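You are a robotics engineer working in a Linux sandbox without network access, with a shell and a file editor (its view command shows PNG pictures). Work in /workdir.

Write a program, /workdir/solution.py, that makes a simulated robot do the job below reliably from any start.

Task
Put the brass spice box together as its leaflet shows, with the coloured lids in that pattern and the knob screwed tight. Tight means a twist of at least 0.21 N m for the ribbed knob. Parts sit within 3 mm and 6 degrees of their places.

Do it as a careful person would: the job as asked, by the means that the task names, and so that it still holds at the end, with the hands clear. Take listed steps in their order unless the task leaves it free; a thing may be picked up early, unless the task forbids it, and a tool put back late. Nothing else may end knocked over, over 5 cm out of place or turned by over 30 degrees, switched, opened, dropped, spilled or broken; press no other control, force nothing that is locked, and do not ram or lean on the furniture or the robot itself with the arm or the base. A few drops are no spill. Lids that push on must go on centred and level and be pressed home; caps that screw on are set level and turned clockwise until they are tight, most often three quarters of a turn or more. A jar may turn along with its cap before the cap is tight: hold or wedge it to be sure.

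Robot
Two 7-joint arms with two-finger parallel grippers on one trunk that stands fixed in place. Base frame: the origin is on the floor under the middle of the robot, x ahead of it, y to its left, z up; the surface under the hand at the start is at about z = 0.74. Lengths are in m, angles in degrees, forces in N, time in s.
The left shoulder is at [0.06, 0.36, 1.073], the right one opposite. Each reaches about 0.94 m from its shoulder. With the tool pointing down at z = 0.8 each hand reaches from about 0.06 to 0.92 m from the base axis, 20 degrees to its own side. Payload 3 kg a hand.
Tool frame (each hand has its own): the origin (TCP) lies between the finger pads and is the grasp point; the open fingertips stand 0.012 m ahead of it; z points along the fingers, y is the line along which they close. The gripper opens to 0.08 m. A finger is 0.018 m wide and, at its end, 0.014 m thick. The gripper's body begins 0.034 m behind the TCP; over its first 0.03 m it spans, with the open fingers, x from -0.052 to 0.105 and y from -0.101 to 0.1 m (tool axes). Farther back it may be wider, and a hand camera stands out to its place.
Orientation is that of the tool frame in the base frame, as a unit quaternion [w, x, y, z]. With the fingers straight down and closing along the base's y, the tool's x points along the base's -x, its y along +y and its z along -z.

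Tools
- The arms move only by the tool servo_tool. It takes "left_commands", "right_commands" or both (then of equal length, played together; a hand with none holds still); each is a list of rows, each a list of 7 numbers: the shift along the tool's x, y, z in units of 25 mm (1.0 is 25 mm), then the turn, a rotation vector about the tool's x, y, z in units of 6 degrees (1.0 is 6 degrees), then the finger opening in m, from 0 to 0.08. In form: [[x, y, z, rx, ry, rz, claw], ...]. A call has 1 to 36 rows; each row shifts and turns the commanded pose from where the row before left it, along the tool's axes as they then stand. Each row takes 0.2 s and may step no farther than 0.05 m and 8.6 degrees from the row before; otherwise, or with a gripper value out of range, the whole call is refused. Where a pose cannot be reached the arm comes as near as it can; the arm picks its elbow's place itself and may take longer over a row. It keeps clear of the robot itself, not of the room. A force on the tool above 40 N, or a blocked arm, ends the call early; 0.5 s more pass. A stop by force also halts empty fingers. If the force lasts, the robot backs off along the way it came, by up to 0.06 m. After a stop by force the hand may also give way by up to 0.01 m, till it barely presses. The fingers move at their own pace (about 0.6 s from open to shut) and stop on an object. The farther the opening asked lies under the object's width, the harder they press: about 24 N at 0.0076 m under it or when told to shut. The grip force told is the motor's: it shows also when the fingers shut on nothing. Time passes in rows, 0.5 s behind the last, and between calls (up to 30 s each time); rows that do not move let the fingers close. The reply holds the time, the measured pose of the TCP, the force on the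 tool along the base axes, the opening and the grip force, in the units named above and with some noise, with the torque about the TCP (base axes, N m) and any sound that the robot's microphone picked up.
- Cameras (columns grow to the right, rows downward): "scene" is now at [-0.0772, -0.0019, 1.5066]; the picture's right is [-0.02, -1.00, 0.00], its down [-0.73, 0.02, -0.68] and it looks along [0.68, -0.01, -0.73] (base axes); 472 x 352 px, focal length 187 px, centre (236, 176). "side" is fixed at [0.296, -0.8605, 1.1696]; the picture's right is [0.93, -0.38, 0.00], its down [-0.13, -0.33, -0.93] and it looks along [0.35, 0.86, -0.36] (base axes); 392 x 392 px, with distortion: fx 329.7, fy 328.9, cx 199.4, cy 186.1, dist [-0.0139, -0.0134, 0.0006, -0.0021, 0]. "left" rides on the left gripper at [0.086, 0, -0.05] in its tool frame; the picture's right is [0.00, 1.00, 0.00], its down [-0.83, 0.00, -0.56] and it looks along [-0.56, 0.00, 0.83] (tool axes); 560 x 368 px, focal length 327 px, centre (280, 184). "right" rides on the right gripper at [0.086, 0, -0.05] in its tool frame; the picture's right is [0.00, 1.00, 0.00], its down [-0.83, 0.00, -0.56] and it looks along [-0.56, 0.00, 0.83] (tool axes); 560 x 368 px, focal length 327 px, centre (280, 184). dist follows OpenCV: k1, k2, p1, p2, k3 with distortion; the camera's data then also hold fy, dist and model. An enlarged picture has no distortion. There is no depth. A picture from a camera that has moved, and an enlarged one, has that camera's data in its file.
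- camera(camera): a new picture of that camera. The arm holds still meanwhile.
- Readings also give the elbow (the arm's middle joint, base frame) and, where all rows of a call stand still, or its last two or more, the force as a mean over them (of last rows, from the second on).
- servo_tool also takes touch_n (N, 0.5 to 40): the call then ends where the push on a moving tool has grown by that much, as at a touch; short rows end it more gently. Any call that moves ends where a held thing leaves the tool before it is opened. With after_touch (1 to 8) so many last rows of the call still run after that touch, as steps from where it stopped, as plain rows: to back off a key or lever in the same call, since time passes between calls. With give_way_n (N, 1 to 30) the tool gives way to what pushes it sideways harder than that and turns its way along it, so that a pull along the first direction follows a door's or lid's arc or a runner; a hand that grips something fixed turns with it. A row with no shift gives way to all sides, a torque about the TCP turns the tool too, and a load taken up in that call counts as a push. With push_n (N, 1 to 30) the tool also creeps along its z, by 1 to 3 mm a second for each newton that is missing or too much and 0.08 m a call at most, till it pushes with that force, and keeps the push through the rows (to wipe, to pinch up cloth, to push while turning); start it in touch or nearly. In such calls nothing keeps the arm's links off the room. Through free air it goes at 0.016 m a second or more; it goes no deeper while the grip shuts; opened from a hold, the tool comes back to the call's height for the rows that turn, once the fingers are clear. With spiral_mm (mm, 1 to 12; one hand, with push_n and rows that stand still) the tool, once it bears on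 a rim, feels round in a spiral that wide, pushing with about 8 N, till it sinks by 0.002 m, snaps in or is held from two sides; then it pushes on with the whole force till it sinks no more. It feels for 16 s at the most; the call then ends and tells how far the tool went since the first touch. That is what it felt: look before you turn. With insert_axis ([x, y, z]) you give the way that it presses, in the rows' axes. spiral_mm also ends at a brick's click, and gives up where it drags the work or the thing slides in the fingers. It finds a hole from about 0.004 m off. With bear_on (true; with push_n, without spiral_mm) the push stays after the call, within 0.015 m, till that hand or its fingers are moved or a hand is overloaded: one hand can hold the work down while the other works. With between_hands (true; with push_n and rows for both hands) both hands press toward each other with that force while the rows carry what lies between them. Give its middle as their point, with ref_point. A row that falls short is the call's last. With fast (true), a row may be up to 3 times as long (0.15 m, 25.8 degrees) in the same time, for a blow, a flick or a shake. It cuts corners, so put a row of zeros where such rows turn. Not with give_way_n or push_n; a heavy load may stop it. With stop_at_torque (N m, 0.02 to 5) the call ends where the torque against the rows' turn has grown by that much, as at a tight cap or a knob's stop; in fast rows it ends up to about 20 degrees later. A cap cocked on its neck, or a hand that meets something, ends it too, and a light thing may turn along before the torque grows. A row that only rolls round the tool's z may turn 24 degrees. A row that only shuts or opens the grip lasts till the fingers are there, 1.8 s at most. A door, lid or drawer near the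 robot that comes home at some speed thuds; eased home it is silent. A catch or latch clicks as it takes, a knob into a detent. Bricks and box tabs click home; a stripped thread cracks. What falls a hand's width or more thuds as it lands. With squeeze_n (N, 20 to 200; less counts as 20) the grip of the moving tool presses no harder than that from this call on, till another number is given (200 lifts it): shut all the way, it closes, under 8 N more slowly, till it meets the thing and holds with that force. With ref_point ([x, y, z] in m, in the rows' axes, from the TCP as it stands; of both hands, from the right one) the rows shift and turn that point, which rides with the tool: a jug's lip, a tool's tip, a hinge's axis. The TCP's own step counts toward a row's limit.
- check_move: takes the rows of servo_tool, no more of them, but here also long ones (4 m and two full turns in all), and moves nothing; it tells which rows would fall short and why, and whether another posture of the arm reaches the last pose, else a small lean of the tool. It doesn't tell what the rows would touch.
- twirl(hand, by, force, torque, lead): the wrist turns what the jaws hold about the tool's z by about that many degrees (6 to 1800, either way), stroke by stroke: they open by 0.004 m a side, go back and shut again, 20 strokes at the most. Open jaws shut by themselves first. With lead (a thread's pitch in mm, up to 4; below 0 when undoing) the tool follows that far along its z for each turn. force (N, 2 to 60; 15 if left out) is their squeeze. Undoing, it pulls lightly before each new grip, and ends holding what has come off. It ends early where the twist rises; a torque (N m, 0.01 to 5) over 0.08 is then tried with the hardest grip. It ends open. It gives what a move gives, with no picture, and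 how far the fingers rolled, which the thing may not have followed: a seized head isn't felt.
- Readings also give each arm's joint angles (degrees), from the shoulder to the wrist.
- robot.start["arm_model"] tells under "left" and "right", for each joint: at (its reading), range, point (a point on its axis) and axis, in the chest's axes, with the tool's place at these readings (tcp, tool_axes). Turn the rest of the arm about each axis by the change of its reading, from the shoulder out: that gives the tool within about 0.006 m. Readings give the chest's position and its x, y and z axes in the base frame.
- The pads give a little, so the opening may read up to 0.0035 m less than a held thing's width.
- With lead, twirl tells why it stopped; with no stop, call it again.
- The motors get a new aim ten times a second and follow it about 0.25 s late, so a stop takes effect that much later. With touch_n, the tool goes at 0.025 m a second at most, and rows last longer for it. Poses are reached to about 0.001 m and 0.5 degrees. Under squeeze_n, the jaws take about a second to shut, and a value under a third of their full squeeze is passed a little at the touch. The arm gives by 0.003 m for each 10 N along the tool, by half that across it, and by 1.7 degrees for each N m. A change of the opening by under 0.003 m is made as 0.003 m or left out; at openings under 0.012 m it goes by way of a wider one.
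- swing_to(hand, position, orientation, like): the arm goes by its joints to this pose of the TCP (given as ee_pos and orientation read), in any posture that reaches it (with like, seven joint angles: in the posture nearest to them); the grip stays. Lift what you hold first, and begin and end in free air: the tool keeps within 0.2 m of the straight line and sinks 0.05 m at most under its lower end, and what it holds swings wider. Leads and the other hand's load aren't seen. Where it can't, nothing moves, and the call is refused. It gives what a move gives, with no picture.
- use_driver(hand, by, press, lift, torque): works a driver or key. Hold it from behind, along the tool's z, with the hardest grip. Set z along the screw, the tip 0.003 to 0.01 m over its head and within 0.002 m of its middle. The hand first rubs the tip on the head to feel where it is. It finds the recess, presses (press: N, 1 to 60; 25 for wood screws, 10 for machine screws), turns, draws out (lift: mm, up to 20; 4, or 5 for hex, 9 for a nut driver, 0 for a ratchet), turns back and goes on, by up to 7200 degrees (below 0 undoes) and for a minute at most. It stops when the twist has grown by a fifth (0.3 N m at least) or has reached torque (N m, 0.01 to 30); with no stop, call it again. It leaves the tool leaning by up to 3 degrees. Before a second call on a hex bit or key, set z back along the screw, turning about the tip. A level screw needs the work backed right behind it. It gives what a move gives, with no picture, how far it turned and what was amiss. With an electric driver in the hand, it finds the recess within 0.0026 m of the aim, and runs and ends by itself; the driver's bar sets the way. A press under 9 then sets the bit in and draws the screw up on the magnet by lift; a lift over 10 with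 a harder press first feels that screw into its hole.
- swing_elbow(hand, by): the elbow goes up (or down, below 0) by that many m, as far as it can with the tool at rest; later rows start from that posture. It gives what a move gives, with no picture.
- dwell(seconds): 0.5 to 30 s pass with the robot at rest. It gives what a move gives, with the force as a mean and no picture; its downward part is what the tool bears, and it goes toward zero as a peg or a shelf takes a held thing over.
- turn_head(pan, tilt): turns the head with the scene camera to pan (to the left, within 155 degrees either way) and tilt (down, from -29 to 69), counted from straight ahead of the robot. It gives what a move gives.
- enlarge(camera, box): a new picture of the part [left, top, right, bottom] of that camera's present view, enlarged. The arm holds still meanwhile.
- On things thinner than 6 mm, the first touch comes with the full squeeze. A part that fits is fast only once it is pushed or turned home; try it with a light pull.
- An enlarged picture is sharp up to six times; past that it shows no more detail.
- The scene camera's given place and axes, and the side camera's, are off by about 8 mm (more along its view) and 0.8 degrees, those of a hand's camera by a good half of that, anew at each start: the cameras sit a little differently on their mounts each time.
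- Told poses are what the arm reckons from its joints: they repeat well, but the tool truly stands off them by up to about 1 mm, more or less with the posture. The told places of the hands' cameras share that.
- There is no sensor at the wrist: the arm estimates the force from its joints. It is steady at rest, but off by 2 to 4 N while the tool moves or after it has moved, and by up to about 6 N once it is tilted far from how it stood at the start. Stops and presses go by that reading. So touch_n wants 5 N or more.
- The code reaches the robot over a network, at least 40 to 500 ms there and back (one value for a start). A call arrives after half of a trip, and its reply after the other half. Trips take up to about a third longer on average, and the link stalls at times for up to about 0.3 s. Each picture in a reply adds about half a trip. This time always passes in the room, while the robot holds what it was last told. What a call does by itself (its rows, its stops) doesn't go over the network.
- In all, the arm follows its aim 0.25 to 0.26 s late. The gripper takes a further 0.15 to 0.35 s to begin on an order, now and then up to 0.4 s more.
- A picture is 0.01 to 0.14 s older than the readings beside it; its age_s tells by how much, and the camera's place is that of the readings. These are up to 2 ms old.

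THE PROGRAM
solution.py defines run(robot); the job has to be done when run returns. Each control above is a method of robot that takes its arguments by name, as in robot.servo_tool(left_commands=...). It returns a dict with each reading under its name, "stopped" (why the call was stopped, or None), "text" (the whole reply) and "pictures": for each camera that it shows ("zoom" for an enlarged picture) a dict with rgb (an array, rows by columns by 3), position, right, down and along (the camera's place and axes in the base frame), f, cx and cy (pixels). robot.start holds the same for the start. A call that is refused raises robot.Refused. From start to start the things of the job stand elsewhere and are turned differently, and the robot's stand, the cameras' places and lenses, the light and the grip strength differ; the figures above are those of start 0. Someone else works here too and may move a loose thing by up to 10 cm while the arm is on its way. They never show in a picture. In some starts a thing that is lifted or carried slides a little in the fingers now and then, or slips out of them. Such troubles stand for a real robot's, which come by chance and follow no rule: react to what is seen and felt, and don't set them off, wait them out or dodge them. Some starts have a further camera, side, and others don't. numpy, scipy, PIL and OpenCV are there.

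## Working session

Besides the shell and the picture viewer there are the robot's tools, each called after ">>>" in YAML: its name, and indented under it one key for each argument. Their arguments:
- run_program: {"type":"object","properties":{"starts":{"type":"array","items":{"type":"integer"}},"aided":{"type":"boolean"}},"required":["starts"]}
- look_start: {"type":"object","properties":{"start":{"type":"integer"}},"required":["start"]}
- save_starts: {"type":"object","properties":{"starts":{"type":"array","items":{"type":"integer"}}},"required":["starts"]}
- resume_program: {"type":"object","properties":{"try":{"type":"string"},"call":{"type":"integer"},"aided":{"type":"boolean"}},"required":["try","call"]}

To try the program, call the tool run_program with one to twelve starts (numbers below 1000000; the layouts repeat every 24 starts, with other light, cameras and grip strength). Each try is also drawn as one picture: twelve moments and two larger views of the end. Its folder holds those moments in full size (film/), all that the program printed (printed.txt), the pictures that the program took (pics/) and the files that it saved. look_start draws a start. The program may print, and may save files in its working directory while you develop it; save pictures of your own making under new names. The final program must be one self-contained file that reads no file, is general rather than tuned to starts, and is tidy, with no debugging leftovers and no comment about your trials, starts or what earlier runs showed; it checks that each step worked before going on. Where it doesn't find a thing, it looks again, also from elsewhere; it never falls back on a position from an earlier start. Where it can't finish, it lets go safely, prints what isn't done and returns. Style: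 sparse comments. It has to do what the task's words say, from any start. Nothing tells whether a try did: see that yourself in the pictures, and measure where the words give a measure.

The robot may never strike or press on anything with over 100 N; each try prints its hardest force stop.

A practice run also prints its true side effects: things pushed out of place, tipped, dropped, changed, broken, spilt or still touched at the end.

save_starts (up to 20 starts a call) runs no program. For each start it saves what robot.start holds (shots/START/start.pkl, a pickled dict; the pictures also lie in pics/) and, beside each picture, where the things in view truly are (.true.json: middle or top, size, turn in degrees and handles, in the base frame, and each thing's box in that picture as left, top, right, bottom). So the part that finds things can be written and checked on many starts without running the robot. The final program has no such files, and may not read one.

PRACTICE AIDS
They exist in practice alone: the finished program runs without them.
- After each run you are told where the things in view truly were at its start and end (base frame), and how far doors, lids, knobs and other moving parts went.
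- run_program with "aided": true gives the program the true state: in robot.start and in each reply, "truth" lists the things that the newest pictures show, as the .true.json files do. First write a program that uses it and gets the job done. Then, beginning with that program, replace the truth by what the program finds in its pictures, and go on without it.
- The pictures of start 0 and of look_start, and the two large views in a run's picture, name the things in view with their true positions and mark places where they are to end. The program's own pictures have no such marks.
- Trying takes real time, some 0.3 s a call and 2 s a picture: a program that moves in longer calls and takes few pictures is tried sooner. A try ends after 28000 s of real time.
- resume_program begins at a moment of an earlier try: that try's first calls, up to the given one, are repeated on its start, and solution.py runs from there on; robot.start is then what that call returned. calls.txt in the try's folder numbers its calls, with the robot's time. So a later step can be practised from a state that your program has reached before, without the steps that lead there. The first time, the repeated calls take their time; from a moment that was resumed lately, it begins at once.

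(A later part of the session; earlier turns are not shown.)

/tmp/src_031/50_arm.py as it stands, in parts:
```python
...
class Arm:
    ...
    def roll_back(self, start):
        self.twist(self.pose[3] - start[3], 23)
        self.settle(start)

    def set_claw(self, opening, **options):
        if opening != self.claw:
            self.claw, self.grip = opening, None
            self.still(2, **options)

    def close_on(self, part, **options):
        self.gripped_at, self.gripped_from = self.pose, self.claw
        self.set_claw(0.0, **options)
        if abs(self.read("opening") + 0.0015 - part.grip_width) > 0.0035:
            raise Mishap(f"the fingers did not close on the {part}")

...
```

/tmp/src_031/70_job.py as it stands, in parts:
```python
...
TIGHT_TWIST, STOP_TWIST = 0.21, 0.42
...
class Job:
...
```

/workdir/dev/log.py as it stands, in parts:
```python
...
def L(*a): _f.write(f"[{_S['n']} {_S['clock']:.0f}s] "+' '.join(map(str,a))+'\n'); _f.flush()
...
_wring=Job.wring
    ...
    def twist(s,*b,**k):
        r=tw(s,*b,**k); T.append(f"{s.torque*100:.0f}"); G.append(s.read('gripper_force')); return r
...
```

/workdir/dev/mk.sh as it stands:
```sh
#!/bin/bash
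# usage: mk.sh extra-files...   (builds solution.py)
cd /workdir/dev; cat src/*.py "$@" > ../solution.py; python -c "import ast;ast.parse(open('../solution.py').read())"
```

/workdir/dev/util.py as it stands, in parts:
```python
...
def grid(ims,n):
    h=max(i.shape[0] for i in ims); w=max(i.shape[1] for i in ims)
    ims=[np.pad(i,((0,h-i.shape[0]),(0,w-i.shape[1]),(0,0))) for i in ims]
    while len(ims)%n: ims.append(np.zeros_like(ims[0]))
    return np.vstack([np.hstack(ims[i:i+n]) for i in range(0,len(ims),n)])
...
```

>>> run_program:
  starts: [100,101,102,103,104,105,106,107,108,109,110,111]

```text
start 100: the program ran to its end; ended at 1188 s after 881 calls; force stops 0; side effects: none; picture: runs/031_start100/film.png
truly, at the start (base frame, m): round spice tin middle [0.657, 0.05, 0.755], turned -90.0 degrees; spice cup middle [0.661, -0.136, 0.757], turned -4.0 degrees; spice cup middle [0.591, -0.228, 0.757], turned -59.0 degrees; spice cup middle [0.587, -0.307, 0.757], turned 38.0 degrees; spice cup middle [0.454, -0.203, 0.757], turned -120.0 degrees; spice cup middle [0.591, -0.131, 0.757], turned 113.0 degrees; spice cup middle [0.518, -0.304, 0.757], turned 5.0 degrees; spice cup middle [0.733, -0.137, 0.757], turned -21.0 degrees; white cup lid middle [0.799, -0.046, 0.75], turned 114.0 degrees; red cup lid middle [0.476, -0.05, 0.75], turned -163.0 degrees; green cup lid middle [0.662, -0.288, 0.75], turned 9.0 degrees; blue cup lid middle [0.801, 0.07, 0.75], turned -62.0 degrees; red cup lid middle [0.878, -0.24, 0.75], turned 53.0 degrees; green cup lid middle [0.734, -0.31, 0.75], turned 20.0 degrees; blue cup lid middle [0.751, -0.237, 0.75], turned 32.0 degrees; glazed cover middle [0.622, 0.28, 0.773], turned -79.0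 degrees
truly, at the end (base frame, m): round spice tin middle [0.657, 0.05, 0.755], turned -90.0 degrees; spice cup middle [0.609, 0.078, 0.761], turned 104.0 degrees; spice cup middle [0.706, 0.077, 0.761], turned -53.0 degrees; spice cup middle [0.706, 0.021, 0.761], turned 127.0 degrees; spice cup middle [0.657, 0.049, 0.761], turned -93.0 degrees; spice cup middle [0.658, 0.106, 0.761], turned 160.0 degrees; spice cup middle [0.656, -0.007, 0.761], turned 81.0 degrees; spice cup middle [0.609, 0.022, 0.761], turned 140.0 degrees; white cup lid middle [0.656, 0.05, 0.782], turned 141.0 degrees; red cup lid middle [0.656, -0.007, 0.782], turned -154.0 degrees; green cup lid middle [0.707, 0.021, 0.782], turned 54.0 degrees; blue cup lid middle [0.609, 0.022, 0.782], turned -35.0 degrees; red cup lid middle [0.658, 0.106, 0.782], turned 96.0 degrees; green cup lid middle [0.61, 0.077, 0.782], turned 38.0 degrees; blue cup lid middle [0.706, 0.078, 0.782], turned 71.0 degrees; glazed cover middle [0.658, 0.049, 0.795], turned -116.0 degrees
Looking again, as the knob slipped out of the fingers.
Looking again, as the knob is not where it was seen.
Looking again, as the knob is not where it was seen.
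Looking again, as the knob is not where it was seen.
The spice box is put together, and its knob is tightened with 0.45 N m.

start 101: the program ran to its end; ended at 954 s after 691 calls; force stops 0; side effects: none; picture: runs/031_start101/film.png
truly, at the start (base frame, m): round spice tin middle [0.58, 0.009, 0.755], turned -83.0 degrees; spice cup middle [0.417, -0.061, 0.757], turned 146.0 degrees; spice cup middle [0.693, -0.145, 0.757], turned -171.0 degrees; spice cup middle [0.53, -0.264, 0.757], turned -19.0 degrees; spice cup middle [0.741, -0.053, 0.757], turned -73.0 degrees; spice cup middle [0.722, -0.261, 0.757], turned 126.0 degrees; spice cup middle [0.555, -0.351, 0.757], turned 85.0 degrees; spice cup middle [0.645, -0.276, 0.757], turned 102.0 degrees; white cup lid middle [0.909, -0.257, 0.75], turned -85.0 degrees; red cup lid middle [0.375, -0.24, 0.75], turned 159.0 degrees; green cup lid middle [0.552, -0.184, 0.75], turned -15.0 degrees; blue cup lid middle [0.76, 0.069, 0.75], turned 52.0 degrees; red cup lid middle [0.83, -0.276, 0.75], turned 24.0 degrees; green cup lid middle [0.667, -0.349, 0.75], turned -34.0 degrees; blue cup lid middle [0.761, -0.17, 0.75], turned 105.0 degrees; glazed cover middle [0.607, 0.245, 0.773], turned -90.0 degrees
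truly, at the end (base frame, m): round spice tin middle [0.579, 0.008, 0.755], turned -83.0 degrees; spice cup middle [0.579, 0.008, 0.761], turned 156.0 degrees; spice cup middle [0.527, 0.03, 0.761], turned -56.0 degrees; spice cup middle [0.585, -0.048, 0.761], turned 15.0 degrees; spice cup middle [0.534, -0.026, 0.761], turned 87.0 degrees; spice cup middle [0.572, 0.063, 0.761], turned -168.0 degrees; spice cup middle [0.63, -0.015, 0.761], turned 177.0 degrees; spice cup middle [0.624, 0.041, 0.761], turned 119.0 degrees; white cup lid middle [0.579, 0.008, 0.782], turned -4.0 degrees; red cup lid middle [0.586, -0.048, 0.782], turned -176.0 degrees; green cup lid middle [0.63, -0.015, 0.782], turned 12.0 degrees; blue cup lid middle [0.534, -0.026, 0.782], turned 19.0 degrees; red cup lid middle [0.572, 0.063, 0.782], turned 72.0 degrees; green cup lid middle [0.527, 0.029, 0.782], turned -33.0 degrees; blue cup lid middle [0.623, 0.041, 0.782], turned 140.0 degrees; glazed cover middle [0.579, 0.006, 0.795], turned -159.0 degrees
Looking again, as the cup is not where it was seen.
The spice box is put together, and its knob is tightened with 0.56 N m.

start 102: the program ran to its end; ended at 981 s after 643 calls; force stops 0; side effects: none; picture: runs/031_start102/film.png
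truly, at the start (base frame, m): round spice tin middle [0.448, 0.015, 0.755], turned -85.0 degrees; spice cup middle [0.563, -0.149, 0.757], turned -11.0 degrees; spice cup middle [0.6, -0.069, 0.757], turned 101.0 degrees; spice cup middle [0.924, -0.261, 0.757], turned 53.0 degrees; spice cup middle [0.417, -0.297, 0.757], turned -141.0 degrees; spice cup middle [0.603, -0.253, 0.757], turned 95.0 degrees; spice cup middle [0.524, -0.328, 0.757], turned 118.0 degrees; spice cup middle [0.693, -0.051, 0.757], turned 78.0 degrees; white cup lid middle [0.646, 0.037, 0.75], turned 173.0 degrees; red cup lid middle [0.729, -0.146, 0.75], turned 79.0 degrees; green cup lid middle [0.668, -0.336, 0.75], turned -103.0 degrees; blue cup lid middle [0.764, 0.113, 0.75], turned 24.0 degrees; red cup lid middle [0.843, -0.356, 0.75], turned 172.0 degrees; green cup lid middle [0.496, -0.136, 0.75], turned 70.0 degrees; blue cup lid middle [0.506, -0.242, 0.75], turned 39.0 degrees; glazed cover middle [0.616, 0.242, 0.773], turned -89.0 degrees
truly, at the end (base frame, m): round spice tin middle [0.448, 0.015, 0.755], turned -85.0 degrees; spice cup middle [0.5, -0.009, 0.761], turned 100.0 degrees; spice cup middle [0.444, 0.071, 0.761], turned 145.0 degrees; spice cup middle [0.402, -0.017, 0.761], turned -135.0 degrees; spice cup middle [0.449, 0.015, 0.761], turned -92.0 degrees; spice cup middle [0.495, 0.047, 0.761], turned 107.0 degrees; spice cup middle [0.454, -0.041, 0.761], turned 145.0 degrees; spice cup middle [0.398, 0.039, 0.761], turned -174.0 degrees; white cup lid middle [0.449, 0.015, 0.782], turned 144.0 degrees; red cup lid middle [0.454, -0.041, 0.782], turned 115.0 degrees; green cup lid middle [0.398, 0.039, 0.782], turned -3.0 degrees; blue cup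 lid middle [0.402, -0.017, 0.782], turned -34.0 degrees; red cup lid middle [0.444, 0.071, 0.782], turned -126.0 degrees; green cup lid middle [0.5, -0.009, 0.782], turned 96.0 degrees; blue cup lid middle [0.495, 0.047, 0.782], turned 83.0 degrees; glazed cover middle [0.449, 0.015, 0.795], turned -135.0 degrees
The spice box is put together, and its knob is tightened with 0.29 N m.

start 103: the program ran to its end; ended at 891 s after 719 calls; force stops 0; side effects: none; picture: runs/031_start103/film.png
truly, at the start (base frame, m): round spice tin middle [0.607, 0.0, 0.755], turned -90.0 degrees; spice cup middle [0.596, -0.155, 0.757], turned -42.0 degrees; spice cup middle [0.564, -0.27, 0.757], turned 176.0 degrees; spice cup middle [0.641, -0.373, 0.757], turned -6.0 degrees; spice cup middle [0.912, -0.291, 0.757], turned 102.0 degrees; spice cup middle [0.821, -0.36, 0.757], turned -72.0 degrees; spice cup middle [0.448, 0.012, 0.757], turned 21.0 degrees; spice cup middle [0.75, 0.092, 0.757], turned -48.0 degrees; white cup lid middle [0.744, -0.085, 0.75], turned 92.0 degrees; red cup lid middle [0.435, -0.208, 0.75], turned 178.0 degrees; green cup lid middle [0.842, -0.263, 0.75], turned -23.0 degrees; blue cup lid middle [0.744, 0.01, 0.75], turned -10.0 degrees; red cup lid middle [0.75, -0.301, 0.75], turned 102.0 degrees; green cup lid middle [0.642, -0.234, 0.75], turned 153.0 degrees; blue cup lid middle [0.767, -0.213, 0.75], turned 75.0 degrees; glazed cover middle [0.549, 0.23, 0.773], turned -84.0 degrees
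truly, at the end (base frame, m): round spice tin middle [0.608, 0.0, 0.755], turned -90.0 degrees; spice cup middle [0.657, -0.028, 0.761], turned -104.0 degrees; spice cup middle [0.608, 0.0, 0.761], turned -146.0 degrees; spice cup middle [0.657, 0.027, 0.761], turned -35.0 degrees; spice cup middle [0.56, -0.028, 0.761], turned -150.0 degrees; spice cup middle [0.56, 0.028, 0.761], turned 56.0 degrees; spice cup middle [0.608, -0.056, 0.761], turned 10.0 degrees; spice cup middle [0.608, 0.056, 0.761], turned -24.0 degrees; white cup lid middle [0.609, 0.0, 0.782], turned 118.0 degrees; red cup lid middle [0.608, -0.056, 0.782], turned -164.0 degrees; green cup lid middle [0.56, 0.027, 0.782], turned 22.0 degrees; blue cup lid middle [0.56, -0.028, 0.782], turned -51.0 degrees; red cup lid middle [0.608, 0.056, 0.782], turned 149.0 degrees; green cup lid middle [0.656, -0.029, 0.782], turned -176.0 degrees; blue cup lid middle [0.657, 0.028, 0.782], turned 110.0 degrees; glazed cover middle [0.609, 0.0, 0.795], turned -126.0 degrees
Looking again, as the cup slipped out of the fingers.
Looking again, as the orange washer slipped out of the fingers.
The spice box is put together, and its knob is tightened with 0.28 N m.

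start 104: the program ran to its end; ended at 1152 s after 671 calls; force stops 0; side effects: none; picture: runs/031_start104/film.png
truly, at the start (base frame, m): round spice tin middle [0.647, 0.1, 0.755], turned -92.0 degrees; spice cup middle [0.582, -0.049, 0.757], turned 26.0 degrees; spice cup middle [0.583, -0.169, 0.757], turned 86.0 degrees; spice cup middle [0.432, -0.133, 0.757], turned -133.0 degrees; spice cup middle [0.649, -0.079, 0.757], turned 85.0 degrees; spice cup middle [0.727, -0.145, 0.757], turned 76.0 degrees; spice cup middle [0.662, -0.234, 0.757], turned 86.0 degrees; spice cup middle [0.873, -0.205, 0.757], turned 5.0 degrees; white cup lid middle [0.429, 0.016, 0.75], turned 6.0 degrees; red cup lid middle [0.732, -0.045, 0.75], turned -130.0 degrees; green cup lid middle [0.79, -0.149, 0.75], turned 88.0 degrees; blue cup lid middle [0.821, 0.201, 0.75], turned -75.0 degrees; red cup lid middle [0.771, -0.263, 0.75], turned -54.0 degrees; green cup lid middle [0.509, -0.161, 0.75], turned 50.0 degrees; blue cup lid middle [0.805, 0.054, 0.75], turned 67.0 degrees; glazed cover middle [0.561, 0.339, 0.773], turned -86.0 degrees
truly, at the end (base frame, m): round spice tin middle [0.647, 0.099, 0.755], turned -92.0 degrees; spice cup middle [0.695, 0.07, 0.761], turned 119.0 degrees; spice cup middle [0.646, 0.043, 0.761], turned 115.0 degrees; spice cup middle [0.647, 0.099, 0.761], turned -111.0 degrees; spice cup middle [0.697, 0.126, 0.761], turned 15.0 degrees; spice cup middle [0.6, 0.128, 0.761], turned -174.0 degrees; spice cup middle [0.649, 0.155, 0.761], turned 146.0 degrees; spice cup middle [0.598, 0.073, 0.761], turned 171.0 degrees; white cup lid middle [0.647, 0.098, 0.782], turned 10.0 degrees; red cup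 lid middle [0.649, 0.156, 0.782], turned -99.0 degrees; green cup lid middle [0.6, 0.128, 0.782], turned 129.0 degrees; blue cup lid middle [0.697, 0.127, 0.782], turned -114.0 degrees; red cup lid middle [0.646, 0.042, 0.782], turned -19.0 degrees; green cup lid middle [0.695, 0.07, 0.782], turned 75.0 degrees; blue cup lid middle [0.598, 0.073, 0.782], turned 94.0 degrees; glazed cover middle [0.647, 0.099, 0.795], turned -125.0 degrees
The spice box is put together, and its knob is tightened with 0.31 N m.

start 105: the program ran to its end; ended at 1346 s after 1010 calls; force stops 0; side effects: none; picture: runs/031_start105/film.png
truly, at the start (base frame, m): round spice tin middle [0.615, 0.17, 0.755], turned -88.0 degrees; spice cup middle [0.542, -0.056, 0.757], turned -74.0 degrees; spice cup middle [0.396, 0.136, 0.757], turned 0.0 degrees; spice cup middle [0.68, -0.018, 0.757], turned 103.0 degrees; spice cup middle [0.577, 0.016, 0.757], turned -161.0 degrees; spice cup middle [0.448, -0.146, 0.757], turned -59.0 degrees; spice cup middle [0.613, -0.157, 0.757], turned 169.0 degrees; spice cup middle [0.838, -0.077, 0.757], turned -69.0 degrees; white cup lid middle [0.754, 0.074, 0.75], turned 89.0 degrees; red cup lid middle [0.676, -0.086, 0.75], turned 81.0 degrees; green cup lid middle [0.764, -0.081, 0.75], turned 114.0 degrees; blue cup lid middle [0.473, 0.247, 0.75], turned 166.0 degrees; red cup lid middle [0.753, -0.172, 0.75], turned -107.0 degrees; green cup lid middle [0.683, -0.204, 0.75], turned 99.0 degrees; blue cup lid middle [0.473, 0.095, 0.75], turned -11.0 degrees; glazed cover middle [0.568, 0.387, 0.773], turned -89.0 degrees
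truly, at the end (base frame, m): round spice tin middle [0.615, 0.17, 0.755], turned -89.0 degrees; spice cup middle [0.664, 0.143, 0.761], turned 24.0 degrees; spice cup middle [0.615, 0.17, 0.761], turned -1.0 degrees; spice cup middle [0.614, 0.226, 0.761], turned 96.0 degrees; spice cup middle [0.664, 0.199, 0.761], turned 130.0 degrees; spice cup middle [0.616, 0.114, 0.761], turned -169.0 degrees; spice cup middle [0.566, 0.197, 0.761], turned -77.0 degrees; spice cup middle [0.567, 0.141, 0.761], turned 82.0 degrees; white cup lid middle [0.616, 0.17, 0.782], turned 63.0 degrees; red cup lid middle [0.616, 0.114, 0.782], turned 82.0 degrees; green cup lid middle [0.567, 0.197, 0.782], turned 148.0 degrees; blue cup lid middle [0.664, 0.199, 0.782], turned 151.0 degrees; red cup lid middle [0.614, 0.226, 0.782], turned -99.0 degrees; green cup lid middle [0.664, 0.143, 0.782], turned 109.0 degrees; blue cup lid middle [0.567, 0.14, 0.782], turned -17.0 degrees; glazed cover middle [0.616, 0.169, 0.795], turned -134.0 degrees
Looking again, as the cup is not where it was seen.
Looking again, as the cup slipped out of the fingers.
Looking again, as the cup is not where it was seen.
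Looking again, as the green lid slipped out of the fingers.
Looking again, as the green lid slipped out of the fingers.
Looking again, as the orange washer slipped out of the fingers.
Looking again, as the orange washer slipped out of the fingers.
The spice box is put together, and its knob is tightened with 0.42 N m.

start 106: the program ran to its end; ended at 810 s after 636 calls; force stops 0; side effects: none; picture: runs/031_start106/film.png
truly, at the start (base frame, m): round spice tin middle [0.474, -0.005, 0.755], turned 117.0 degrees; spice cup middle [0.661, 0.037, 0.757], turned 21.0 degrees; spice cup middle [0.505, -0.183, 0.757], turned -13.0 degrees; spice cup middle [0.532, -0.276, 0.757], turned 96.0 degrees; spice cup middle [0.665, -0.118, 0.757], turned -123.0 degrees; spice cup middle [0.427, -0.228, 0.757], turned 111.0 degrees; spice cup middle [0.616, -0.291, 0.757], turned 175.0 degrees; spice cup middle [0.692, -0.036, 0.757], turned 34.0 degrees; white cup lid middle [0.749, -0.311, 0.75], turned 146.0 degrees; red cup lid middle [0.591, -0.196, 0.75], turned 73.0 degrees; green cup lid middle [0.756, -0.194, 0.75], turned 168.0 degrees; blue cup lid middle [0.736, 0.136, 0.75], turned 138.0 degrees; red cup lid middle [0.735, 0.048, 0.75], turned 133.0 degrees; green cup lid middle [0.929, -0.253, 0.75], turned -39.0 degrees; blue cup lid middle [0.845, -0.254, 0.75], turned 164.0 degrees; glazed cover middle [0.501, 0.291, 0.773], turned -88.0 degrees
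truly, at the end (base frame, m): round spice tin middle [0.474, -0.005, 0.755], turned 117.0 degrees; spice cup middle [0.419, -0.002, 0.761], turned -81.0 degrees; spice cup middle [0.5, -0.055, 0.761], turned 36.0 degrees; spice cup middle [0.531, -0.007, 0.761], turned 56.0 degrees; spice cup middle [0.45, 0.045, 0.761], turned -49.0 degrees; spice cup middle [0.475, -0.005, 0.761], turned 146.0 degrees; spice cup middle [0.505, 0.041, 0.761], turned -145.0 degrees; spice cup middle [0.444, -0.051, 0.761], turned 30.0 degrees; white cup lid middle [0.476, -0.006, 0.782], turned -162.0 degrees; red cup lid middle [0.501, -0.055, 0.782], turned 105.0 degrees; green cup lid middle [0.531, -0.007, 0.782], turned -155.0 degrees; blue cup lid middle [0.506, 0.041, 0.782], turned 106.0 degrees; red cup lid middle [0.45, 0.044, 0.782], turned 103.0 degrees; green cup lid middle [0.419, -0.001, 0.782], turned 31.0 degrees; blue cup lid middle [0.444, -0.051, 0.782], turned -151.0 degrees; glazed cover middle [0.475, -0.006, 0.795], turned -146.0 degrees
The spice box is put together, and its knob is tightened with 0.53 N m.

start 107: the program ran to its end; ended at 992 s after 708 calls; force stops 0; side effects: none; picture: runs/031_start107/film.png
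truly, at the start (base frame, m): round spice tin middle [0.489, 0.071, 0.755], turned -44.0 degrees; spice cup middle [0.863, -0.201, 0.757], turned 72.0 degrees; spice cup middle [0.505, -0.113, 0.757], turned -39.0 degrees; spice cup middle [0.425, -0.268, 0.757], turned -4.0 degrees; spice cup middle [0.733, -0.133, 0.757], turned -77.0 degrees; spice cup middle [0.589, -0.113, 0.757], turned -55.0 degrees; spice cup middle [0.603, -0.242, 0.757], turned 57.0 degrees; spice cup middle [0.661, -0.117, 0.757], turned -156.0 degrees; white cup lid middle [0.717, 0.2, 0.75], turned -43.0 degrees; red cup lid middle [0.771, -0.205, 0.75], turned -91.0 degrees; green cup lid middle [0.35, -0.141, 0.75], turned -110.0 degrees; blue cup lid middle [0.739, 0.122, 0.75], turned 124.0 degrees; red cup lid middle [0.877, -0.267, 0.75], turned 170.0 degrees; green cup lid middle [0.71, -0.241, 0.75], turned 99.0 degrees; blue cup lid middle [0.706, 0.04, 0.75], turned 44.0 degrees; glazed cover middle [0.54, 0.33, 0.773], turned -85.0 degrees
truly, at the end (base frame, m): round spice tin middle [0.49, 0.071, 0.755], turned -45.0 degrees; spice cup middle [0.436, 0.056, 0.761], turned -143.0 degrees; spice cup middle [0.476, 0.017, 0.761], turned -11.0 degrees; spice cup middle [0.49, 0.071, 0.761], turned 49.0 degrees; spice cup middle [0.45, 0.11, 0.761], turned 20.0 degrees; spice cup middle [0.544, 0.086, 0.761], turned -72.0 degrees; spice cup middle [0.53, 0.032, 0.761], turned 158.0 degrees; spice cup middle [0.504, 0.126, 0.761], turned -108.0 degrees; white cup lid middle [0.49, 0.072, 0.782], turned -79.0 degrees; red cup lid middle [0.476, 0.018, 0.782], turned -46.0 degrees; green cup lid middle [0.53, 0.032, 0.782], turned -92.0 degrees; blue cup lid middle [0.544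, 0.087, 0.782], turned 99.0 degrees; red cup lid middle [0.504, 0.126, 0.782], turned -145.0 degrees; green cup lid middle [0.45, 0.11, 0.782], turned 154.0 degrees; blue cup lid middle [0.436, 0.056, 0.782], turned 16.0 degrees; glazed cover middle [0.49, 0.071, 0.795], turned -135.0 degrees
Looking again, as the leaflet cannot be read.
The spice box is put together, and its knob is tightened with 0.34 N m.

start 108: the program ran to its end; ended at 941 s after 642 calls; force stops 0; side effects: none; picture: runs/031_start108/film.png
truly, at the start (base frame, m): round spice tin middle [0.607, 0.0, 0.755], turned -90.0 degrees; spice cup middle [0.763, -0.164, 0.757], turned 52.0 degrees; spice cup middle [0.328, -0.149, 0.757], turned 168.0 degrees; spice cup middle [0.511, -0.21, 0.757], turned -125.0 degrees; spice cup middle [0.408, -0.379, 0.757], turned 72.0 degrees; spice cup middle [0.643, -0.242, 0.757], turned -52.0 degrees; spice cup middle [0.642, -0.326, 0.757], turned 76.0 degrees; spice cup middle [0.44, -0.11, 0.757], turned -171.0 degrees; white cup lid middle [0.758, -0.04, 0.75], turned 144.0 degrees; red cup lid middle [0.425, -0.006, 0.75], turned 14.0 degrees; green cup lid middle [0.712, -0.26, 0.75], turned -2.0 degrees; blue cup lid middle [0.77, 0.045, 0.75], turned -168.0 degrees; red cup lid middle [0.735, -0.342, 0.75], turned 56.0 degrees; green cup lid middle [0.838, -0.352, 0.75], turned 79.0 degrees; blue cup lid middle [0.674, -0.161, 0.75], turned 177.0 degrees; glazed cover middle [0.603, 0.239, 0.773], turned -88.0 degrees
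truly, at the end (base frame, m): round spice tin middle [0.606, 0.0, 0.755], turned -90.0 degrees; spice cup middle [0.558, -0.028, 0.761], turned -144.0 degrees; spice cup middle [0.606, -0.001, 0.761], turned 178.0 degrees; spice cup middle [0.655, 0.028, 0.761], turned -125.0 degrees; spice cup middle [0.606, -0.056, 0.761], turned 120.0 degrees; spice cup middle [0.558, 0.028, 0.761], turned 63.0 degrees; spice cup middle [0.607, 0.056, 0.761], turned 140.0 degrees; spice cup middle [0.655, -0.029, 0.761], turned 113.0 degrees; white cup lid middle [0.606, -0.001, 0.782], turned 175.0 degrees; red cup lid middle [0.606, -0.056, 0.782], turned 14.0 degrees; green cup lid middle [0.655, -0.03, 0.782], turned 33.0 degrees; blue cup lid middle [0.558, -0.028, 0.782], turned 147.0 degrees; red cup lid middle [0.607, 0.057, 0.782], turned 107.0 degrees; green cup lid middle [0.558, 0.029, 0.782], turned 130.0 degrees; blue cup lid middle [0.655, 0.028, 0.782], turned -153.0 degrees; glazed cover middle [0.606, -0.001, 0.795], turned -138.0 degrees
Looking again, as the knob is not where it was seen.
The spice box is put together, and its knob is tightened with 0.45 N m.

start 109: the program ran to its end; ended at 978 s after 679 calls; force stops 0; side effects: none; picture: runs/031_start109/film.png
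truly, at the start (base frame, m): round spice tin middle [0.512, 0.0, 0.755], turned 117.0 degrees; spice cup middle [0.579, -0.353, 0.757], turned -103.0 degrees; spice cup middle [0.624, -0.246, 0.757], turned -13.0 degrees; spice cup middle [0.504, -0.276, 0.757], turned 43.0 degrees; spice cup middle [0.738, 0.07, 0.757], turned 20.0 degrees; spice cup middle [0.719, -0.202, 0.757], turned -138.0 degrees; spice cup middle [0.697, -0.089, 0.757], turned -28.0 degrees; spice cup middle [0.549, -0.179, 0.757], turned -76.0 degrees; white cup lid middle [0.744, -0.019, 0.75], turned -166.0 degrees; red cup lid middle [0.861, -0.347, 0.75], turned -169.0 degrees; green cup lid middle [0.783, -0.374, 0.75], turned 153.0 degrees; blue cup lid middle [0.813, -0.016, 0.75], turned 92.0 degrees; red cup lid middle [0.795, -0.219, 0.75], turned 61.0 degrees; green cup lid middle [0.651, -0.371, 0.75], turned 171.0 degrees; blue cup lid middle [0.748, -0.294, 0.75], turned -148.0 degrees; glazed cover middle [0.668, 0.25, 0.773], turned -89.0 degrees
truly, at the end (base frame, m): round spice tin middle [0.512, -0.001, 0.755], turned 117.0 degrees; spice cup middle [0.568, -0.005, 0.761], turned -152.0 degrees; spice cup middle [0.543, 0.045, 0.761], turned 25.0 degrees; spice cup middle [0.512, -0.002, 0.761], turned 85.0 degrees; spice cup middle [0.482, -0.049, 0.761], turned -52.0 degrees; spice cup middle [0.487, 0.048, 0.761], turned -53.0 degrees; spice cup middle [0.456, 0.002, 0.761], turned -69.0 degrees; spice cup middle [0.538, -0.052, 0.761], turned -29.0 degrees; white cup lid middle [0.512, -0.002, 0.782], turned -139.0 degrees; red cup lid middle [0.488, 0.048, 0.782], turned 108.0 degrees; green cup lid middle [0.456, 0.001, 0.782], turned -164.0 degrees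; blue cup lid middle [0.483, -0.049, 0.782], turned 115.0 degrees; red cup lid middle [0.538, -0.051, 0.782], turned 99.0 degrees; green cup lid middle [0.569, -0.005, 0.782], turned -26.0 degrees; blue cup lid middle [0.543, 0.046, 0.782], turned -99.0 degrees; glazed cover middle [0.513, -0.003, 0.795], turned 177.0 degrees
Looking again, as the leaflet cannot be read.
The spice box is put together, and its knob is tightened with 0.34 N m.

start 110: the program ran to its end; ended at 1162 s after 678 calls; force stops 0; side effects: none; picture: runs/031_start110/film.png
truly, at the start (base frame, m): round spice tin middle [0.607, 0.021, 0.755], turned -95.0 degrees; spice cup middle [0.591, -0.128, 0.757], turned 74.0 degrees; spice cup middle [0.44, 0.053, 0.757], turned 119.0 degrees; spice cup middle [0.392, -0.183, 0.757], turned 58.0 degrees; spice cup middle [0.528, -0.2, 0.757], turned 163.0 degrees; spice cup middle [0.317, -0.271, 0.757], turned 99.0 degrees; spice cup middle [0.729, -0.36, 0.757], turned 119.0 degrees; spice cup middle [0.639, -0.297, 0.757], turned 33.0 degrees; white cup lid middle [0.764, -0.063, 0.75], turned 92.0 degrees; red cup lid middle [0.726, -0.275, 0.75], turned 80.0 degrees; green cup lid middle [0.868, -0.336, 0.75], turned 109.0 degrees; blue cup lid middle [0.754, 0.077, 0.75], turned -14.0 degrees; red cup lid middle [0.907, -0.234, 0.75], turned 81.0 degrees; green cup lid middle [0.741, -0.203, 0.75], turned -149.0 degrees; blue cup lid middle [0.511, -0.13, 0.75], turned -150.0 degrees; glazed cover middle [0.615, 0.245, 0.773], turned -87.0 degrees
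truly, at the end (base frame, m): round spice tin middle [0.607, 0.02, 0.755], turned -96.0 degrees; spice cup middle [0.612, 0.076, 0.761], turned 114.0 degrees; spice cup middle [0.652, -0.013, 0.761], turned 161.0 degrees; spice cup middle [0.601, -0.036, 0.761], turned 77.0 degrees; spice cup middle [0.658, 0.043, 0.761], turned 159.0 degrees; spice cup middle [0.607, 0.02, 0.761], turned 130.0 degrees; spice cup middle [0.556, -0.003, 0.761], turned -81.0 degrees; spice cup middle [0.562, 0.052, 0.761], turned 151.0 degrees; white cup lid middle [0.607, 0.02, 0.782], turned 134.0 degrees; red cup lid middle [0.601, -0.036, 0.782], turned 118.0 degrees; green cup lid middle [0.562, 0.052, 0.782], turned 166.0 degrees; blue cup lid middle [0.556, -0.003, 0.782], turned -51.0 degrees; red cup lid middle [0.612, 0.076, 0.782], turned 123.0 degrees; green cup lid middle [0.653, -0.013, 0.782], turned -116.0 degrees; blue cup lid middle [0.658, 0.044, 0.782], turned -129.0 degrees; glazed cover middle [0.606, 0.019, 0.795], turned -129.0 degrees
The spice box is put together, and its knob is tightened with 0.42 N m.

start 111: the program ran to its end; ended at 1039 s after 743 calls; force stops 0; side effects: none; picture: runs/031_start111/film.png
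truly, at the start (base frame, m): round spice tin middle [0.651, -0.036, 0.755], turned 97.0 degrees; spice cup middle [0.48, -0.091, 0.757], turned -99.0 degrees; spice cup middle [0.455, -0.336, 0.757], turned -42.0 degrees; spice cup middle [0.484, -0.171, 0.757], turned -8.0 degrees; spice cup middle [0.651, -0.199, 0.757], turned 108.0 degrees; spice cup middle [0.629, -0.296, 0.757], turned 109.0 degrees; spice cup middle [0.637, -0.396, 0.757], turned 91.0 degrees; spice cup middle [0.359, -0.313, 0.757], turned -138.0 degrees; white cup lid middle [0.801, -0.149, 0.75], turned 93.0 degrees; red cup lid middle [0.733, -0.216, 0.75], turned -14.0 degrees; green cup lid middle [0.554, -0.222, 0.75], turned -62.0 degrees; blue cup lid middle [0.812, 0.018, 0.75], turned -118.0 degrees; red cup lid middle [0.79, -0.289, 0.75], turned -55.0 degrees; green cup lid middle [0.731, -0.415, 0.75], turned -78.0 degrees; blue cup lid middle [0.802, -0.081, 0.75], turned -66.0 degrees; glazed cover middle [0.657, 0.195, 0.773], turned -90.0 degrees
truly, at the end (base frame, m): round spice tin middle [0.651, -0.036, 0.755], turned 97.0 degrees; spice cup middle [0.696, -0.003, 0.761], turned -106.0 degrees; spice cup middle [0.658, -0.092, 0.761], turned -2.0 degrees; spice cup middle [0.703, -0.058, 0.761], turned -22.0 degrees; spice cup middle [0.607, -0.07, 0.761], turned -50.0 degrees; spice cup middle [0.645, 0.019, 0.761], turned 175.0 degrees; spice cup middle [0.6, -0.014, 0.761], turned 38.0 degrees; spice cup middle [0.652, -0.036, 0.761], turned -104.0 degrees; white cup lid middle [0.652, -0.036, 0.782], turned 120.0 degrees; red cup lid middle [0.658, -0.092, 0.782], turned 12.0 degrees; green cup lid middle [0.704, -0.058, 0.782], turned -37.0 degrees; blue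 cup lid middle [0.607, -0.07, 0.782], turned -86.0 degrees; red cup lid middle [0.645, 0.02, 0.782], turned -16.0 degrees; green cup lid middle [0.601, -0.014, 0.782], turned -77.0 degrees; blue cup lid middle [0.697, -0.002, 0.782], turned -37.0 degrees; glazed cover middle [0.652, -0.037, 0.795], turned -131.0 degrees
Looking again, as the cup slipped out of the fingers.
Looking again, as the cup slipped out of the fingers.
The spice box is put together, and its knob is tightened with 0.40 N m.
```

```bash
cd /workdir/dev; cat > endpics.py <<'E'
import sys,glob,cv2,numpy as np
from util import grid
ims=[]
for d in sorted(glob.glob(f'/workdir/runs/{sys.argv[1]}_start*'),key=lambda d:int(d.split('start')[-1])):
    F=sorted(glob.glob(d+'/pics/*.png'),key=lambda f:int(f.split('/')[-1].split('_')[0]))
    im=cv2.imread(F[-1])[::-1,::-1]; im=np.ascontiguousarray(im[40:330,100:460])
    cv2.putText(im,d.split('start')[-1],(5,20),0,0.7,(0,255,255),2); ims.append(im)
cv2.imwrite('/workdir/view/a.png',grid(ims,4))
E
python endpics.py 031
```

```text
(no output)
```

View /workdir/view/a.png

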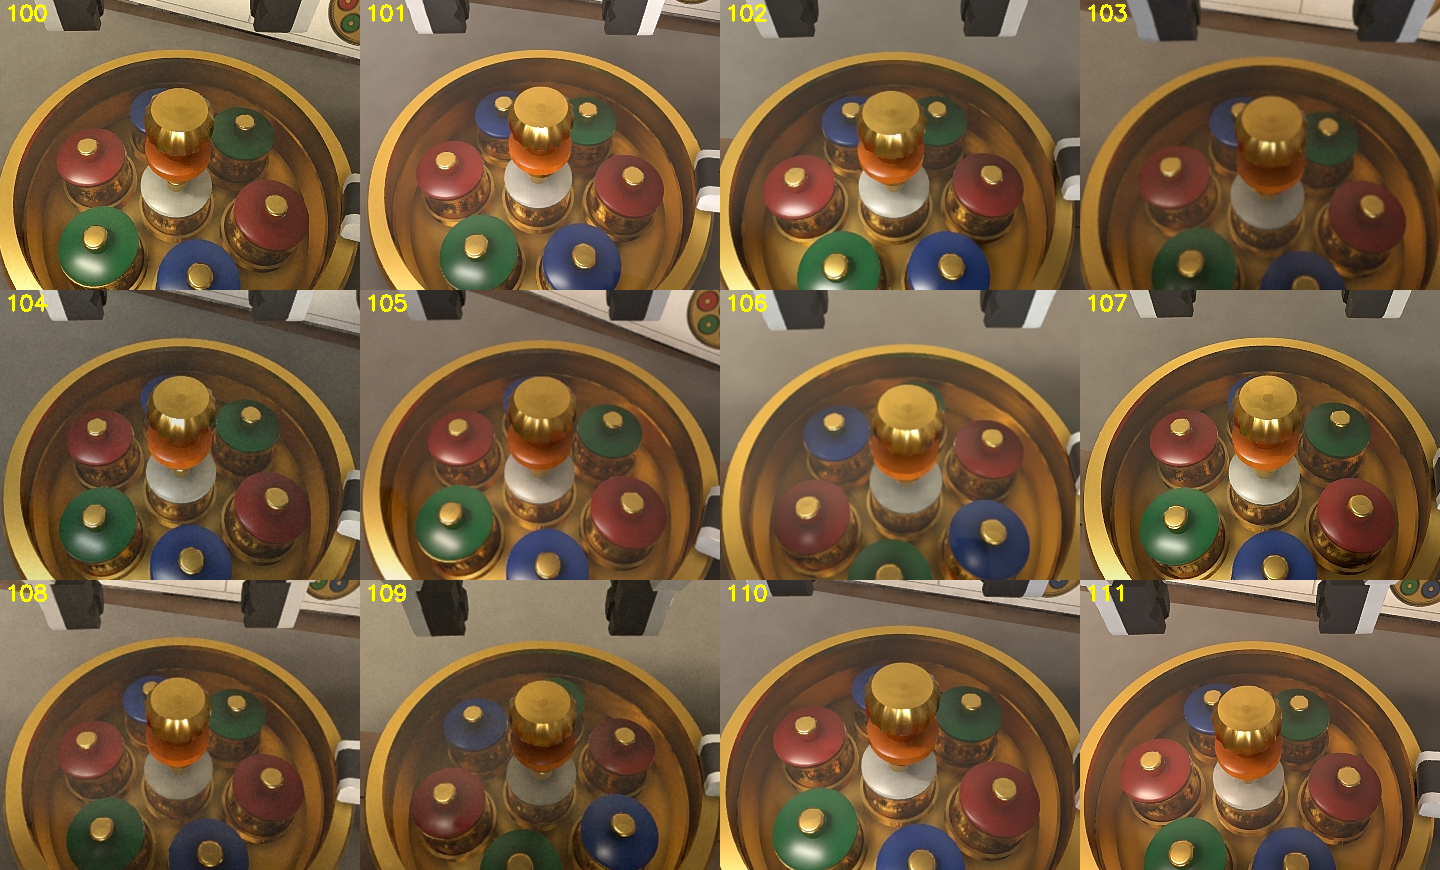

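```bash
cd /workdir/dev; cat > e15.py <<'E'

MISHAP_LIMIT=25
_wr2=Job.wring
def wring2(self,arm,knob,start):
    r=_wr2(self,arm,knob,start)
    if r>1.25*TIGHT_TWIST:
        arm.close_on(knob); T=[]
        for _ in range(24): arm.twist(-1.5,4); T.append(arm.torque)
        arm.set_claw(0.046); I=[]
        for _ in range(4): arm.twist(0,4); I.append(arm.torque)
        L('UNDO',' '.join(f"{(t-np.mean(I))*100:.0f}" for t in T)); arm.roll_back(start)
        for _ in range(2): _wring(self,arm,knob,start) if 0 else _wr2(self,arm,knob,start)
    return r
Job.wring=wring2
E
./mk.sh log.py e15.py
```

```text
(no output)
```

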